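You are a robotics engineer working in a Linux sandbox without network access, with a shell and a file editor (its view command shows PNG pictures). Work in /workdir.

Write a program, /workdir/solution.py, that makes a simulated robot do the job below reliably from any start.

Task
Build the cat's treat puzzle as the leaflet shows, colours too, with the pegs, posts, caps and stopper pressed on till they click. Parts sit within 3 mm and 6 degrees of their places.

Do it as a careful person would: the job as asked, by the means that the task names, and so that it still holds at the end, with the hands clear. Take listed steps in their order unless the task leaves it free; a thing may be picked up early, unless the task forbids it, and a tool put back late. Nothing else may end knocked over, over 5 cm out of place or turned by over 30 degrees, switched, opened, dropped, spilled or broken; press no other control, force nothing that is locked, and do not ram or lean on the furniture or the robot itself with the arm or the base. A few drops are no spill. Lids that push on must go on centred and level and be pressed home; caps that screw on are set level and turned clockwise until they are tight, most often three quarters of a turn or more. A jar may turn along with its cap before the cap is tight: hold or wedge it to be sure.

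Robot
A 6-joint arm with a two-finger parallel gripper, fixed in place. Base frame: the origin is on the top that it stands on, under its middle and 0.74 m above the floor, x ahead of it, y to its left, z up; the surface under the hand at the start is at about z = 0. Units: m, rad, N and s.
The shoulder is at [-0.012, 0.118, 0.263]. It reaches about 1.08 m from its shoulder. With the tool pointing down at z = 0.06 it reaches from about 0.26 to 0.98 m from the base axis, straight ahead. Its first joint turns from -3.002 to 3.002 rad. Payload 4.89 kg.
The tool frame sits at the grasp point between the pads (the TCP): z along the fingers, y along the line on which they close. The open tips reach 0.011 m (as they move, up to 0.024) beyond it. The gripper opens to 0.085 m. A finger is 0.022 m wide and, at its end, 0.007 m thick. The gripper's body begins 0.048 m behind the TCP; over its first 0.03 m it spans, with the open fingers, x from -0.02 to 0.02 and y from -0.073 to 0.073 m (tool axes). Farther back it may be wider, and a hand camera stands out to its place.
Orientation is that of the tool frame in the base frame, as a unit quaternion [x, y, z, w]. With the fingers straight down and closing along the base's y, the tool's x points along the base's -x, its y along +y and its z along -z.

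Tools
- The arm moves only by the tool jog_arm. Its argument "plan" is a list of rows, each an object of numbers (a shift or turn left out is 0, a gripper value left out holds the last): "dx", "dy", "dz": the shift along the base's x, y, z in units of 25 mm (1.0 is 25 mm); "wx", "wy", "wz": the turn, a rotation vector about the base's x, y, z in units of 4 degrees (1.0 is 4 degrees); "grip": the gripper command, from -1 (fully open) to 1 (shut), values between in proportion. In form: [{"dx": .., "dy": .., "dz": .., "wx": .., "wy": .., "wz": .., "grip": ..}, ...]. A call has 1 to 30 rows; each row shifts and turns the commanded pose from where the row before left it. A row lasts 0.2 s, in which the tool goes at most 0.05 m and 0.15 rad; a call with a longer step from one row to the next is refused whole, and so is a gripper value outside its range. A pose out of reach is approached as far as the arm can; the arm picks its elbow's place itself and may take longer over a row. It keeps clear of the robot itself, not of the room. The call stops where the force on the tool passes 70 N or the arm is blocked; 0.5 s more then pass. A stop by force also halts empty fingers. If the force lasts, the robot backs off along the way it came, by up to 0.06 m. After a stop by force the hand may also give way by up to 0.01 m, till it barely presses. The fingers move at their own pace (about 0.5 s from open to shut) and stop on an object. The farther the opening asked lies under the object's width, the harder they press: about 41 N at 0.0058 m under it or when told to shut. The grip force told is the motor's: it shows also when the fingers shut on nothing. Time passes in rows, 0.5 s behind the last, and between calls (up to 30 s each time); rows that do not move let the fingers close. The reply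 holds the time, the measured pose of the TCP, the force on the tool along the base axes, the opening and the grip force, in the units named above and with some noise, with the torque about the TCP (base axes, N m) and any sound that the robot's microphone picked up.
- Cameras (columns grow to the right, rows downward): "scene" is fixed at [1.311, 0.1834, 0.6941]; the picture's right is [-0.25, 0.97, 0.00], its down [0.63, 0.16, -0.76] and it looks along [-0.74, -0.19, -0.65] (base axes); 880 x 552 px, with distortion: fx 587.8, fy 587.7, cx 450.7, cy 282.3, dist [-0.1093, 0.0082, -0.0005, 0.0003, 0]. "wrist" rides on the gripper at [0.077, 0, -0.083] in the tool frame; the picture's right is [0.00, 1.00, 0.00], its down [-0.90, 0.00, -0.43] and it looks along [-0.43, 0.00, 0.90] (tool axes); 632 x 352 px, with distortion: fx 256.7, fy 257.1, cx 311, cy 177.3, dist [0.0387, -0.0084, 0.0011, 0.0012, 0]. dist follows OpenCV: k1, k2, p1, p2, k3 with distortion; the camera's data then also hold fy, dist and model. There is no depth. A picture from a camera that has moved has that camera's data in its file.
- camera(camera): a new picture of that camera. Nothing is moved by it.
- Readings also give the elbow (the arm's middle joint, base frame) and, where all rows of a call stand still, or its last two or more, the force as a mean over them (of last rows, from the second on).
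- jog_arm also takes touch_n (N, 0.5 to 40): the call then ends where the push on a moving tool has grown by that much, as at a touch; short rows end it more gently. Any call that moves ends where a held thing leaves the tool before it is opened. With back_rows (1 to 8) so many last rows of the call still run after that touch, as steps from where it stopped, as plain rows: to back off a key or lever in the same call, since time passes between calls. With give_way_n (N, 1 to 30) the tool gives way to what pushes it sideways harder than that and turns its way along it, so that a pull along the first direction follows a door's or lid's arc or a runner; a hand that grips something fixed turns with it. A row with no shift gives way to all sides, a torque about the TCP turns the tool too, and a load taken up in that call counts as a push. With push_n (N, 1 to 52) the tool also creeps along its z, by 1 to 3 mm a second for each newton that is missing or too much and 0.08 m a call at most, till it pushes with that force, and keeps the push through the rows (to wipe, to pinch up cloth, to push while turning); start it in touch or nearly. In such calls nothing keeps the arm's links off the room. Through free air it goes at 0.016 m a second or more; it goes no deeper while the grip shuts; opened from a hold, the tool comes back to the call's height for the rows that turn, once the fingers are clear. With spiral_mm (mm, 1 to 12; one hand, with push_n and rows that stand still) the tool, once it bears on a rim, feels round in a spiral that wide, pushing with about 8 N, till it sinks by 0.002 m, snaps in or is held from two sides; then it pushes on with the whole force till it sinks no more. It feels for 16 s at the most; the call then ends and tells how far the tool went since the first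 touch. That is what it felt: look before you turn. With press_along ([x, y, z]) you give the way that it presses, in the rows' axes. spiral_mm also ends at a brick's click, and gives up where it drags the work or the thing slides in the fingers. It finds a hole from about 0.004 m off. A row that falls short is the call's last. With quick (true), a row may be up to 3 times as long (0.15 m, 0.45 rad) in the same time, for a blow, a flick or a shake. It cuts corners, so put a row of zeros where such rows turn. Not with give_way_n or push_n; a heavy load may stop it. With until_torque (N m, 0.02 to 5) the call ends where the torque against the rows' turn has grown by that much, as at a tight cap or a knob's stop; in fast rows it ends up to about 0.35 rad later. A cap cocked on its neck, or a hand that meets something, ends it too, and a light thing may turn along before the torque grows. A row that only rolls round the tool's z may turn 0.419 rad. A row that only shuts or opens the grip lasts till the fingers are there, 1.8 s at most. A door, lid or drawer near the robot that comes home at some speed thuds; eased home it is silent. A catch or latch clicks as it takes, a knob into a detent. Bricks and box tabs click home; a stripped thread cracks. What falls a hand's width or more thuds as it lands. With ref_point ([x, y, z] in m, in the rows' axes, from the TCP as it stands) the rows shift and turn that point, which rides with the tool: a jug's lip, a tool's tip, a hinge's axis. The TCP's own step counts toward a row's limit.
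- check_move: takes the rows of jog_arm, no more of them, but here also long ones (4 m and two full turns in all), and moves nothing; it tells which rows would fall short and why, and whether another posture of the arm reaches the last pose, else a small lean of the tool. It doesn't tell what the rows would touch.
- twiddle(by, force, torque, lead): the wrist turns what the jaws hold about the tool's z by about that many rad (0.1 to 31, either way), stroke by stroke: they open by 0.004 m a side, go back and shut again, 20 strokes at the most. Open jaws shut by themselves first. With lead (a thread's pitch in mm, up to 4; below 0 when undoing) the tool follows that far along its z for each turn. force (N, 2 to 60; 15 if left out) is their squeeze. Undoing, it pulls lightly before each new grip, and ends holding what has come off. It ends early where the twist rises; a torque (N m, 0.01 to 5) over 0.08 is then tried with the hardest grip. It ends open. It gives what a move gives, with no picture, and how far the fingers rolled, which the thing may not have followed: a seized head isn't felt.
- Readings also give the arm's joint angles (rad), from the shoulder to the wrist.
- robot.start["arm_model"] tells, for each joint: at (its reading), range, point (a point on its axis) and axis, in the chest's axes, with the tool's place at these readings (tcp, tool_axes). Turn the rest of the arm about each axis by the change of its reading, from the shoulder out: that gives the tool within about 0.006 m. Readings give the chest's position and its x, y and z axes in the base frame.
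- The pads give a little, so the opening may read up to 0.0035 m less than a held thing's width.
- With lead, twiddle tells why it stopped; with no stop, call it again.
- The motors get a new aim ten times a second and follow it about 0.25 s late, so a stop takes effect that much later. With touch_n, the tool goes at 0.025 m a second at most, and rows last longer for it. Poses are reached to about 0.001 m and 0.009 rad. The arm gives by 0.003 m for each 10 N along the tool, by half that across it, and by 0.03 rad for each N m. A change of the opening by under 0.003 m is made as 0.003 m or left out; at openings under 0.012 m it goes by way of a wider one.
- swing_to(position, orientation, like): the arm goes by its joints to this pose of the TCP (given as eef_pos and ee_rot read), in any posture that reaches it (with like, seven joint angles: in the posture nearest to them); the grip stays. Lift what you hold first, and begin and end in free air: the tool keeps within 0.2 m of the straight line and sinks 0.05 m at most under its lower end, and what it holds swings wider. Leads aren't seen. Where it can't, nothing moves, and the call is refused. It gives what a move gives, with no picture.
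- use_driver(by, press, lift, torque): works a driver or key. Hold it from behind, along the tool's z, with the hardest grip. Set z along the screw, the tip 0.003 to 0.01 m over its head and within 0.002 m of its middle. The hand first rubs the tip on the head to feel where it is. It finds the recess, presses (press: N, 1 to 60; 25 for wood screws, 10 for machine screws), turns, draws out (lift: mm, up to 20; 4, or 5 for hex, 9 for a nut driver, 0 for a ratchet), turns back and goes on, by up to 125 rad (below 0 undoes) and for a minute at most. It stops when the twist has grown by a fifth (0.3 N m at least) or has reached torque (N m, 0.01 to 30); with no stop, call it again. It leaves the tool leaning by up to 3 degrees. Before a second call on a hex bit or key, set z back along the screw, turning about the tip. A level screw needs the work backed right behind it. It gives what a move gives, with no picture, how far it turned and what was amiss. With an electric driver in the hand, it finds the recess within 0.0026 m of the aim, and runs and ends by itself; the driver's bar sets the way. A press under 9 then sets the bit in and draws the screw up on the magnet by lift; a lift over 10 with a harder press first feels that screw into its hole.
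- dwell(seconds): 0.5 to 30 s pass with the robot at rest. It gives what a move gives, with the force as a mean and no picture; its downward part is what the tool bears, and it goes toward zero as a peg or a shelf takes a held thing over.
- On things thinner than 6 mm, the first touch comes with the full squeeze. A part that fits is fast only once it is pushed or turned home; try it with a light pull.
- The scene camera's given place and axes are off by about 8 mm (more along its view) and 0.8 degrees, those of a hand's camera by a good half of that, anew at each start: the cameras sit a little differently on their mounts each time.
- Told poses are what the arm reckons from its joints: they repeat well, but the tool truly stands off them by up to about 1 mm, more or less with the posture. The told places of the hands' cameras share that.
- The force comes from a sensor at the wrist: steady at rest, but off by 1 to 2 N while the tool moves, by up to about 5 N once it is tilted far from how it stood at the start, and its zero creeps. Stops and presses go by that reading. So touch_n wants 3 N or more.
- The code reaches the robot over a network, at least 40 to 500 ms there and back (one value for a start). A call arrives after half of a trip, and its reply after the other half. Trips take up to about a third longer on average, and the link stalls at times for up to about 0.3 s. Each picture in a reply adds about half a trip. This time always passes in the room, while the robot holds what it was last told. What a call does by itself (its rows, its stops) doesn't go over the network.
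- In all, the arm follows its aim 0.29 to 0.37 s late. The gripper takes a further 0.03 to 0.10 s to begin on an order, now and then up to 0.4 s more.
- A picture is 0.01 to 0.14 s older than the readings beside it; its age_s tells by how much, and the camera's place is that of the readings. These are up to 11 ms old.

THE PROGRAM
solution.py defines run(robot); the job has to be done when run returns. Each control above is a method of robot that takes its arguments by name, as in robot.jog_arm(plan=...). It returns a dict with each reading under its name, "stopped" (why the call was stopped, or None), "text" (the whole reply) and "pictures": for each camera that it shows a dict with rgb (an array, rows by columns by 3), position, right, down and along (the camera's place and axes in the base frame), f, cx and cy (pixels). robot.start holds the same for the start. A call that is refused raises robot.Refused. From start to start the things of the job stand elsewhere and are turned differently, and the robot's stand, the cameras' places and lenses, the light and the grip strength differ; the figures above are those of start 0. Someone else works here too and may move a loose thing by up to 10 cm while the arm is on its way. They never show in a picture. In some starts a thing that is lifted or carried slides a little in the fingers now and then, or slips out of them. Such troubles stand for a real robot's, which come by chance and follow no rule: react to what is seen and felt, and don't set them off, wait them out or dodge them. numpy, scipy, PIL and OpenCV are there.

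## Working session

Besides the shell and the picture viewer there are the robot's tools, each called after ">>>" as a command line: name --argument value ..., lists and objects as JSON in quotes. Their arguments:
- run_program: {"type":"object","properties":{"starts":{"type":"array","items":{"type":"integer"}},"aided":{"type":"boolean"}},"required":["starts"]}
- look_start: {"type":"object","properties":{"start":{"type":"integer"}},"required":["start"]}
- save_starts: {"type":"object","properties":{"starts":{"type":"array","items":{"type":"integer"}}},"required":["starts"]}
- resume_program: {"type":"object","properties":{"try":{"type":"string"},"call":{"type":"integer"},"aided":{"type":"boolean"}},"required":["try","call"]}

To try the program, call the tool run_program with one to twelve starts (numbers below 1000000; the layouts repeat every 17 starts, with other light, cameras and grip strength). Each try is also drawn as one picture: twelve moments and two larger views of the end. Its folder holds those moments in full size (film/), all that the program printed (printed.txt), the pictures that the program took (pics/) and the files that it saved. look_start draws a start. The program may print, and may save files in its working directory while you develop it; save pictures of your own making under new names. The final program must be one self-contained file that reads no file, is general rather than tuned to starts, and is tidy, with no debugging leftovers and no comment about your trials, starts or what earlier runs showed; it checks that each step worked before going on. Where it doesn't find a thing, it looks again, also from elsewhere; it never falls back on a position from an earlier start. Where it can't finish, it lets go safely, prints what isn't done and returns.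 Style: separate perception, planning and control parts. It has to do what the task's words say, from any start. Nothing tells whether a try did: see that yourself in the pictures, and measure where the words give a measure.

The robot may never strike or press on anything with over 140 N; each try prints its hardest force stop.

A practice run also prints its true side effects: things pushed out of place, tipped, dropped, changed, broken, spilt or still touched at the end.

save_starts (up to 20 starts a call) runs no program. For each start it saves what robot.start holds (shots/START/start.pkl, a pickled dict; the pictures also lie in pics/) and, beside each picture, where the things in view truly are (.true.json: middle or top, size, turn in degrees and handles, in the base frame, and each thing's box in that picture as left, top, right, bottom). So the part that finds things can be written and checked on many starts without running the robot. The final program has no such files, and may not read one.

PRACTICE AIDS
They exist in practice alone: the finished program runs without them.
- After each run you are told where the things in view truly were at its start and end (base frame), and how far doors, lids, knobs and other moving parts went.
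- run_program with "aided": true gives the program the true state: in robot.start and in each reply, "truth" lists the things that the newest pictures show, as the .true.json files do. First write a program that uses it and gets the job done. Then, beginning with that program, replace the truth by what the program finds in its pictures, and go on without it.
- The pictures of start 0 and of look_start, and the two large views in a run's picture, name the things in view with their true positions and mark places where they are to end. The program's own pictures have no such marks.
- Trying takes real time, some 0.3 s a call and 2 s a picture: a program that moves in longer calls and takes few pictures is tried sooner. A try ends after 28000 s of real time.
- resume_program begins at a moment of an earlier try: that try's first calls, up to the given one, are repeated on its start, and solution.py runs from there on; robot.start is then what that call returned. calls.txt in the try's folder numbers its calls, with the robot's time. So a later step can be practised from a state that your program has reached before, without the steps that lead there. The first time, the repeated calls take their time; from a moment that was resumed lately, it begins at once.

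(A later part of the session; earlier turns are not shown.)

>>> run_program --starts '[3,5,6,8,9,11,12,14,15]' --aided true

```text
start 3: the program ran to its end; ended at 2184 s after 1418 calls; force stops 0; side effects: none; picture: runs/017_start3/film.png
truly, at the start (base frame, m): cat puzzle board middle [0.492, -0.448, 0.011], turned 1.0 degrees; treat cup middle [0.103, -0.441, 0.035], turned 4.0 degrees; red cup cover middle [0.172, -0.277, 0.013], turned 83.0 degrees; treat cup middle [0.169, -0.527, 0.035], turned 36.0 degrees; yellow cup cover middle [0.245, -0.377, 0.031], turned 0.0 degrees; treat cup middle [0.245, -0.46, 0.035], turned 0.0 degrees; blue cup cover middle [0.078, -0.609, 0.031], turned 98.0 degrees; wavy fence middle [0.796, -0.602, 0.026], turned 1.0 degrees; wavy fence middle [0.795, -0.552, 0.026], turned 1.0 degrees; treat tube middle [0.848, -0.484, 0.05], turned 1.0 degrees; tall peg middle [0.283, -0.628, 0.008], turned -53.0 degrees; short peg middle [0.112, -0.533, 0.026], turned 0.0 degrees; tall peg middle [0.186, -0.637, 0.008], turned -80.0 degrees; short peg middle [0.09, -0.318, 0.009], turned -115.0 degrees; tall peg middle [0.232, -0.533, 0.036], turned 0.0 degrees; short peg middle [0.232, -0.587, 0.026], turned 0.0 degrees
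truly, at the end (base frame, m): cat puzzle board middle [0.491, -0.446, 0.011], turned 0.0 degrees; treat cup middle [0.494, -0.384, 0.027], turned 58.0 degrees; red cup cover middle [0.363, -0.385, 0.05], turned 82.0 degrees; treat cup middle [0.428, -0.385, 0.027], turned 57.0 degrees; yellow cup cover middle [0.428, -0.385, 0.05], turned 43.0 degrees; treat cup middle [0.362, -0.385, 0.027], turned 19.0 degrees; blue cup cover middle [0.494, -0.384, 0.05], turned 87.0 degrees; wavy fence middle [0.569, -0.472, 0.03], turned 1.0 degrees; wavy fence middle [0.569, -0.524, 0.03], turned 0.0 degrees; treat tube middle [0.596, -0.39, 0.069], turned 1.0 degrees; tall peg middle [0.399, -0.523, 0.04], turned 150.0 degrees; short peg middle [0.399, -0.469, 0.03], turned 53.0 degrees; tall peg middle [0.445, -0.468, 0.04], turned -59.0 degrees; short peg middle [0.09, -0.318, 0.009], turned -115.0 degrees; tall peg middle [0.353, -0.469, 0.04], turned 33.0 degrees; short peg middle [0.353, -0.523, 0.03], turned 51.0 degrees
truly, parts that move: pizza box right front ear turns from 90 (shut) to 0 (open) degrees: -0 at the start, -0 to -0 on the way, -0 at the end
not done: the short peg at (-46, -76) mm on the board
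calls 1418 real 2926s waited 2653s began 00:32:29

start 5: the program ran to its end; ended at 1470 s after 758 calls; force stops 0; side effects: none; picture: runs/017_start5/film.png
truly, at the start (base frame, m): cat puzzle board middle [0.502, -0.423, 0.011], turned 86.0 degrees; treat cup middle [0.44, -0.803, 0.035], turned 148.0 degrees; red cup cover middle [0.335, -0.747, 0.031], turned 11.0 degrees; treat cup middle [0.449, -0.74, 0.035], turned 89.0 degrees; yellow cup cover middle [0.335, -0.673, 0.031], turned 180.0 degrees; treat cup middle [0.467, -0.662, 0.035], turned -50.0 degrees; blue cup cover middle [0.365, -0.812, 0.031], turned 89.0 degrees; wavy fence middle [0.598, -0.102, 0.026], turned 92.0 degrees; wavy fence middle [0.548, -0.104, 0.026], turned 92.0 degrees; treat tube middle [0.481, -0.026, 0.05], turned 175.0 degrees; tall peg middle [0.638, -0.828, 0.008], turned -39.0 degrees; short peg middle [0.521, -0.801, 0.026], turned 89.0 degrees; tall peg middle [0.522, -0.741, 0.036], turned 89.0 degrees; short peg middle [0.643, -0.644, 0.009], turned -69.0 degrees; tall peg middle [0.523, -0.681, 0.036], turned 89.0 degrees; short peg middle [0.577, -0.682, 0.026], turned 89.0 degrees
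truly, at the end (base frame, m): cat puzzle board middle [0.502, -0.424, 0.011], turned 86.0 degrees; treat cup middle [0.441, -0.415, 0.027], turned -119.0 degrees; red cup cover middle [0.43, -0.547, 0.05], turned 59.0 degrees; treat cup middle [0.436, -0.482, 0.027], turned 91.0 degrees; yellow cup cover middle [0.435, -0.482, 0.05], turned -136.0 degrees; treat cup middle [0.431, -0.547, 0.027], turned -67.0 degrees; blue cup cover middle [0.441, -0.415, 0.05], turned 178.0 degrees; wavy fence middle [0.534, -0.348, 0.03], turned 86.0 degrees; wavy fence middle [0.585, -0.352, 0.03], turned 86.0 degrees; treat tube middle [0.453, -0.315, 0.069], turned 86.0 degrees; tall peg middle [0.571, -0.521, 0.04], turned 176.0 degrees; short peg middle [0.568, -0.567, 0.03], turned -31.0 degrees; tall peg middle [0.52, -0.471, 0.04], turned 106.0 degrees; short peg middle [0.574, -0.475, 0.03], turned 160.0 degrees; tall peg middle [0.514, -0.563, 0.04], turned 79.0 degrees; short peg middle [0.517, -0.517, 0.03], turned 41.0 degrees
the puzzle is built
calls 758 real 2360s waited 2133s began 00:32:30

start 6: the program ran to its end; ended at 1520 s after 740 calls; force stops 0; side effects: none; picture: runs/017_start6/film.png
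truly, at the start (base frame, m): cat puzzle board middle [0.49, -0.502, 0.011], turned -3.0 degrees; treat cup middle [0.083, -0.441, 0.035], turned -178.0 degrees; red cup cover middle [0.158, -0.383, 0.031], turned -1.0 degrees; treat cup middle [0.157, -0.466, 0.035], turned -1.0 degrees; yellow cup cover middle [0.231, -0.384, 0.031], turned -1.0 degrees; treat cup middle [0.256, -0.475, 0.035], turned -92.0 degrees; blue cup cover middle [0.079, -0.365, 0.031], turned -1.0 degrees; wavy fence middle [0.788, -0.587, 0.026], turned 0.0 degrees; wavy fence middle [0.788, -0.537, 0.026], turned 0.0 degrees; treat tube middle [0.885, -0.565, 0.05], turned 93.0 degrees; tall peg middle [0.095, -0.592, 0.036], turned -1.0 degrees; short peg middle [0.096, -0.538, 0.026], turned -1.0 degrees; tall peg middle [0.156, -0.539, 0.036], turned -1.0 degrees; short peg middle [0.155, -0.593, 0.026], turned -1.0 degrees; tall peg middle [0.216, -0.54, 0.036], turned -1.0 degrees; short peg middle [0.291, -0.597, 0.009], turned -84.0 degrees
truly, at the end (base frame, m): cat puzzle board middle [0.489, -0.502, 0.011], turned -3.0 degrees; treat cup middle [0.497, -0.441, 0.027], turned -165.0 degrees; red cup cover middle [0.365, -0.432, 0.05], turned -4.0 degrees; treat cup middle [0.431, -0.438, 0.027], turned 75.0 degrees; yellow cup cover middle [0.432, -0.437, 0.05], turned -15.0 degrees; treat cup middle [0.365, -0.433, 0.027], turned -83.0 degrees; blue cup cover middle [0.497, -0.441, 0.05], turned 74.0 degrees; wavy fence middle [0.566, -0.532, 0.03], turned -3.0 degrees; wavy fence middle [0.562, -0.585, 0.03], turned -3.0 degrees; treat tube middle [0.598, -0.453, 0.069], turned 177.0 degrees; tall peg middle [0.442, -0.522, 0.04], turned 90.0 degrees; short peg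 middle [0.396, -0.519, 0.03], turned 44.0 degrees; tall peg middle [0.393, -0.573, 0.04], turned -13.0 degrees; short peg middle [0.439, -0.576, 0.03], turned -19.0 degrees; tall peg middle [0.35, -0.516, 0.04], turned 26.0 degrees; short peg middle [0.347, -0.57, 0.03], turned 12.0 degrees
the puzzle is built
calls 740 real 2411s waited 2212s began 00:32:29

start 8: the program ran to its end; ended at 1398 s after 756 calls; force stops 0; side effects: none; picture: runs/017_start8/film.png
truly, at the start (base frame, m): cat puzzle board middle [0.435, -0.477, 0.011], turned 0.0 degrees; treat cup middle [0.076, -0.422, 0.035], turned -5.0 degrees; red cup cover middle [0.131, -0.289, 0.013], turned 94.0 degrees; treat cup middle [0.118, -0.489, 0.035], turned -26.0 degrees; yellow cup cover middle [0.182, -0.357, 0.031], turned -48.0 degrees; treat cup middle [0.203, -0.48, 0.035], turned -110.0 degrees; blue cup cover middle [0.07, -0.337, 0.031], turned 1.0 degrees; wavy fence middle [0.759, -0.598, 0.026], turned 0.0 degrees; wavy fence middle [0.759, -0.548, 0.026], turned 0.0 degrees; treat tube middle [0.859, -0.483, 0.05], turned 136.0 degrees; tall peg middle [0.062, -0.587, 0.036], turned 0.0 degrees; short peg middle [0.062, -0.533, 0.026], turned 0.0 degrees; tall peg middle [0.222, -0.636, 0.008], turned -124.0 degrees; short peg middle [0.122, -0.587, 0.026], turned 0.0 degrees; tall peg middle [0.182, -0.533, 0.036], turned 0.0 degrees; short peg middle [0.156, -0.633, 0.009], turned 175.0 degrees
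truly, at the end (base frame, m): cat puzzle board middle [0.434, -0.474, 0.011], turned 1.0 degrees; treat cup middle [0.437, -0.412, 0.027], turned -6.0 degrees; red cup cover middle [0.305, -0.413, 0.05], turned 146.0 degrees; treat cup middle [0.371, -0.413, 0.027], turned 13.0 degrees; yellow cup cover middle [0.371, -0.412, 0.05], turned 9.0 degrees; treat cup middle [0.305, -0.413, 0.027], turned -110.0 degrees; blue cup cover middle [0.438, -0.411, 0.05], turned -10.0 degrees; wavy fence middle [0.512, -0.499, 0.03], turned 1.0 degrees; wavy fence middle [0.513, -0.551, 0.03], turned 1.0 degrees; treat tube middle [0.538, -0.416, 0.069], turned -179.0 degrees; tall peg middle [0.388, -0.497, 0.04], turned 66.0 degrees; short peg middle [0.297, -0.552, 0.03], turned -8.0 degrees; tall peg middle [0.343, -0.552, 0.04], turned -151.0 degrees; short peg middle [0.389, -0.551, 0.03], turned 12.0 degrees; tall peg middle [0.296, -0.498, 0.04], turned 5.0 degrees; short peg middle [0.342, -0.497, 0.03], turned 100.0 degrees
the puzzle is built
calls 756 real 2258s waited 2051s began 00:32:06

start 9: the program ran to its end; ended at 2207 s after 1059 calls; force stops 0; side effects: none; picture: runs/017_start9/film.png
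truly, at the start (base frame, m): cat puzzle board middle [0.482, -0.387, 0.011], turned 0.0 degrees; treat cup middle [0.081, -0.491, 0.035], turned 133.0 degrees; red cup cover middle [0.164, -0.229, 0.013], turned -5.0 degrees; treat cup middle [0.171, -0.406, 0.035], turned 2.0 degrees; yellow cup cover middle [0.23, -0.309, 0.031], turned 54.0 degrees; treat cup middle [0.244, -0.403, 0.035], turned 2.0 degrees; blue cup cover middle [0.102, -0.309, 0.031], turned 124.0 degrees; wavy fence middle [0.783, -0.553, 0.026], turned -2.0 degrees; wavy fence middle [0.784, -0.503, 0.026], turned -2.0 degrees; treat tube middle [0.855, -0.438, 0.05], turned 97.0 degrees; tall peg middle [0.24, -0.579, 0.008], turned -114.0 degrees; short peg middle [0.133, -0.578, 0.009], turned 168.0 degrees; tall peg middle [0.174, -0.479, 0.036], turned 2.0 degrees; short peg middle [0.176, -0.533, 0.026], turned 2.0 degrees; tall peg middle [0.234, -0.477, 0.036], turned 2.0 degrees; short peg middle [0.236, -0.531, 0.026], turned 2.0 degrees
truly, at the end (base frame, m): cat puzzle board middle [0.476, -0.389, 0.011], turned 0.0 degrees; treat cup middle [0.48, -0.327, 0.027], turned 164.0 degrees; red cup cover middle [0.348, -0.326, 0.05], turned 56.0 degrees; treat cup middle [0.414, -0.327, 0.027], turned 70.0 degrees; yellow cup cover middle [0.415, -0.327, 0.05], turned 59.0 degrees; treat cup middle [0.348, -0.327, 0.027], turned 11.0 degrees; blue cup cover middle [0.48, -0.326, 0.05], turned 164.0 degrees; wavy fence middle [0.554, -0.415, 0.03], turned 1.0 degrees; wavy fence middle [0.554, -0.467, 0.03], turned 0.0 degrees; treat tube middle [0.581, -0.332, 0.069], turned 0.0 degrees; tall peg middle [0.384, -0.465, 0.04], turned 150.0 degrees; short peg middle [0.384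, -0.411, 0.03], turned 143.0 degrees; tall peg middle [0.43, -0.411, 0.04], turned -10.0 degrees; short peg middle [0.43, -0.465, 0.03], turned 35.0 degrees; tall peg middle [0.338, -0.411, 0.041], turned 3.0 degrees; short peg middle [0.338, -0.466, 0.03], turned 19.0 degrees
the puzzle is built
calls 1059 real 3481s waited 3268s began 00:32:30

start 11: the program ran to its end; ended at 1502 s after 742 calls; force stops 0; side effects: none; picture: runs/017_start11/film.png
truly, at the start (base frame, m): cat puzzle board middle [0.483, -0.488, 0.011], turned 0.0 degrees; treat cup middle [0.086, -0.48, 0.035], turned -74.0 degrees; red cup cover middle [0.172, -0.377, 0.031], turned 0.0 degrees; treat cup middle [0.235, -0.602, 0.035], turned 112.0 degrees; yellow cup cover middle [0.261, -0.353, 0.031], turned -96.0 degrees; treat cup middle [0.245, -0.46, 0.035], turned 0.0 degrees; blue cup cover middle [0.176, -0.442, 0.031], turned 49.0 degrees; wavy fence middle [0.812, -0.586, 0.026], turned 6.0 degrees; wavy fence middle [0.806, -0.536, 0.026], turned 6.0 degrees; treat tube middle [0.854, -0.464, 0.05], turned 6.0 degrees; tall peg middle [0.112, -0.587, 0.036], turned 0.0 degrees; short peg middle [0.112, -0.533, 0.026], turned 0.0 degrees; tall peg middle [0.172, -0.533, 0.036], turned 0.0 degrees; short peg middle [0.164, -0.632, 0.009], turned 180.0 degrees; tall peg middle [0.232, -0.533, 0.036], turned 0.0 degrees; short peg middle [0.085, -0.626, 0.009], turned 9.0 degrees
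truly, at the end (base frame, m): cat puzzle board middle [0.483, -0.487, 0.011], turned 0.0 degrees; treat cup middle [0.488, -0.425, 0.027], turned -40.0 degrees; red cup cover middle [0.355, -0.424, 0.05], turned -5.0 degrees; treat cup middle [0.422, -0.425, 0.027], turned 122.0 degrees; yellow cup cover middle [0.422, -0.425, 0.05], turned -62.0 degrees; treat cup middle [0.355, -0.424, 0.027], turned 1.0 degrees; blue cup cover middle [0.488, -0.426, 0.05], turned 40.0 degrees; wavy fence middle [0.561, -0.514, 0.03], turned 0.0 degrees; wavy fence middle [0.56, -0.566, 0.03], turned 0.0 degrees; treat tube middle [0.588, -0.432, 0.069], turned 0.0 degrees; tall peg middle [0.438, -0.509, 0.04], turned -18.0 degrees; short peg middle [0.391, -0.508, 0.03], turned -4.0 degrees; tall peg middle [0.391, -0.562, 0.04], turned 48.0 degrees; short peg middle [0.345, -0.562, 0.03], turned 24.0 degrees; tall peg middle [0.345, -0.508, 0.04], turned 1.0 degrees; short peg middle [0.437, -0.563, 0.03], turned 81.0 degrees
the puzzle is built
calls 742 real 2324s waited 2112s began 00:32:06

start 12: the program ran to its end; ended at 1496 s after 782 calls; force stops 0; side effects: none; picture: runs/017_start12/film.png
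truly, at the start (base frame, m): cat puzzle board middle [0.46, -0.429, 0.011], turned 88.0 degrees; treat cup middle [0.546, -0.761, 0.035], turned 66.0 degrees; red cup cover middle [0.305, -0.756, 0.013], turned 30.0 degrees; treat cup middle [0.426, -0.817, 0.035], turned 159.0 degrees; yellow cup cover middle [0.361, -0.672, 0.031], turned -178.0 degrees; treat cup middle [0.458, -0.679, 0.035], turned 91.0 degrees; blue cup cover middle [0.317, -0.833, 0.02], turned -81.0 degrees; wavy fence middle [0.607, -0.095, 0.026], turned 86.0 degrees; wavy fence middle [0.557, -0.092, 0.026], turned 86.0 degrees; treat tube middle [0.494, -0.032, 0.05], turned 86.0 degrees; tall peg middle [0.586, -0.811, 0.036], turned 91.0 degrees; short peg middle [0.532, -0.812, 0.026], turned 91.0 degrees; tall peg middle [0.629, -0.741, 0.008], turned 7.0 degrees; short peg middle [0.624, -0.667, 0.009], turned -179.0 degrees; tall peg middle [0.531, -0.692, 0.036], turned 91.0 degrees; short peg middle [0.633, -0.625, 0.009], turned -2.0 degrees
truly, at the end (base frame, m): cat puzzle board middle [0.459, -0.428, 0.011], turned 88.0 degrees; treat cup middle [0.395, -0.488, 0.027], turned 70.0 degrees; red cup cover middle [0.393, -0.554, 0.05], turned 55.0 degrees; treat cup middle [0.397, -0.422, 0.027], turned 133.0 degrees; yellow cup cover middle [0.395, -0.487, 0.05], turned -173.0 degrees; treat cup middle [0.393, -0.554, 0.027], turned 90.0 degrees; blue cup cover middle [0.398, -0.421, 0.05], turned 28.0 degrees; wavy fence middle [0.489, -0.351, 0.03], turned 88.0 degrees; wavy fence middle [0.54, -0.353, 0.03], turned 88.0 degrees; treat tube middle [0.407, -0.321, 0.069], turned 88.0 degrees; tall peg middle [0.48, -0.475, 0.04], turned 127.0 degrees; short peg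 middle [0.533, -0.477, 0.03], turned 46.0 degrees; tall peg middle [0.476, -0.566, 0.04], turned -78.0 degrees; short peg middle [0.478, -0.521, 0.03], turned -113.0 degrees; tall peg middle [0.532, -0.523, 0.04], turned 72.0 degrees; short peg middle [0.53, -0.569, 0.03], turned -121.0 degrees
the puzzle is built
calls 782 real 2418s waited 2166s began 00:32:06

start 14: the program ran to its end; ended at 1326 s after 710 calls; force stops 0; side effects: none; picture: runs/017_start14/film.png
truly, at the start (base frame, m): cat puzzle board middle [0.608, -0.071, 0.011], turned 45.0 degrees; treat cup middle [0.483, -0.337, 0.035], turned -6.0 degrees; red cup cover middle [0.275, -0.207, 0.031], turned 7.0 degrees; treat cup middle [0.346, -0.288, 0.035], turned 49.0 degrees; yellow cup cover middle [0.353, -0.168, 0.031], turned 22.0 degrees; treat cup middle [0.394, -0.234, 0.035], turned 49.0 degrees; blue cup cover middle [0.343, -0.371, 0.031], turned -151.0 degrees; wavy fence middle [0.937, 0.089, 0.026], turned 53.0 degrees; wavy fence middle [0.897, 0.119, 0.026], turned 53.0 degrees; treat tube middle [0.877, 0.203, 0.05], turned 53.0 degrees; tall peg middle [0.401, -0.417, 0.036], turned 49.0 degrees; short peg middle [0.581, -0.298, 0.009], turned 15.0 degrees; tall peg middle [0.4, -0.337, 0.036], turned 49.0 degrees; short peg middle [0.543, -0.271, 0.009], turned -55.0 degrees; tall peg middle [0.44, -0.292, 0.036], turned 49.0 degrees; short peg middle [0.552, -0.353, 0.009], turned -76.0 degrees
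truly, at the end (base frame, m): cat puzzle board middle [0.607, -0.071, 0.011], turned 45.0 degrees; treat cup middle [0.52, -0.071, 0.027], turned 18.0 degrees; red cup cover middle [0.473, -0.117, 0.05], turned 71.0 degrees; treat cup middle [0.566, -0.024, 0.027], turned 123.0 degrees; yellow cup cover middle [0.52, -0.07, 0.05], turned 69.0 degrees; treat cup middle [0.473, -0.118, 0.027], turned 71.0 degrees; blue cup cover middle [0.566, -0.024, 0.05], turned -32.0 degrees; wavy fence middle [0.681, -0.035, 0.03], turned 45.0 degrees; wavy fence middle [0.717, -0.071, 0.03], turned 45.0 degrees; treat tube middle [0.643, 0.043, 0.069], turned 45.0 degrees; tall peg middle [0.59, -0.119, 0.04], turned 109.0 degrees; short peg middle [0.628, -0.157, 0.03], turned -135.0 degrees; tall peg middle [0.596, -0.189, 0.04], turned 118.0 degrees; short peg middle [0.563, -0.222, 0.03], turned 50.0 degrees; tall peg middle [0.525, -0.184, 0.04], turned 61.0 degrees; short peg middle [0.558, -0.151, 0.031], turned -16.0 degrees
the puzzle is built
calls 710 real 2177s waited 1978s began 00:32:04

start 15: the program ran to its end; ended at 1452 s after 765 calls; force stops 0; side effects: none; picture: runs/017_start15/film.png
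truly, at the start (base frame, m): cat puzzle board middle [0.608, -0.071, 0.011], turned 45.0 degrees; treat cup middle [0.335, -0.327, 0.035], turned -51.0 degrees; red cup cover middle [0.312, -0.218, 0.031], turned 46.0 degrees; treat cup middle [0.371, -0.276, 0.035], turned 46.0 degrees; yellow cup cover middle [0.363, -0.166, 0.031], turned 46.0 degrees; treat cup middle [0.432, -0.201, 0.035], turned -155.0 degrees; blue cup cover middle [0.26, -0.27, 0.031], turned 46.0 degrees; wavy fence middle [0.93, 0.074, 0.026], turned 44.0 degrees; wavy fence middle [0.895, 0.11, 0.026], turned 44.0 degrees; treat tube middle [0.874, 0.203, 0.05], turned 78.0 degrees; tall peg middle [0.42, -0.408, 0.036], turned 46.0 degrees; short peg middle [0.381, -0.37, 0.026], turned 46.0 degrees; tall peg middle [0.423, -0.327, 0.036], turned 46.0 degrees; short peg middle [0.553, -0.35, 0.009], turned -109.0 degrees; tall peg middle [0.526, -0.259, 0.008], turned 28.0 degrees; short peg middle [0.504, -0.322, 0.026], turned 46.0 degrees
truly, at the end (base frame, m): cat puzzle board middle [0.608, -0.071, 0.011], turned 45.0 degrees; treat cup middle [0.568, -0.025, 0.027], turned 64.0 degrees; red cup cover middle [0.474, -0.118, 0.05], turned 86.0 degrees; treat cup middle [0.52, -0.071, 0.027], turned 115.0 degrees; yellow cup cover middle [0.519, -0.071, 0.05], turned 96.0 degrees; treat cup middle [0.474, -0.118, 0.027], turned -139.0 degrees; blue cup cover middle [0.567, -0.025, 0.05], turned 42.0 degrees; wavy fence middle [0.682, -0.034, 0.03], turned 45.0 degrees; wavy fence middle [0.719, -0.071, 0.03], turned 45.0 degrees; treat tube middle [0.643, 0.043, 0.069], turned 45.0 degrees; tall peg middle [0.591, -0.119, 0.04], turned 37.0 degrees; short peg middle [0.629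, -0.157, 0.03], turned 124.0 degrees; tall peg middle [0.526, -0.184, 0.04], turned 61.0 degrees; short peg middle [0.565, -0.222, 0.03], turned -165.0 degrees; tall peg middle [0.597, -0.19, 0.04], turned 164.0 degrees; short peg middle [0.559, -0.151, 0.03], turned 58.0 degrees
the puzzle is built
calls 765 real 2296s waited 2092s began 00:32:48
```

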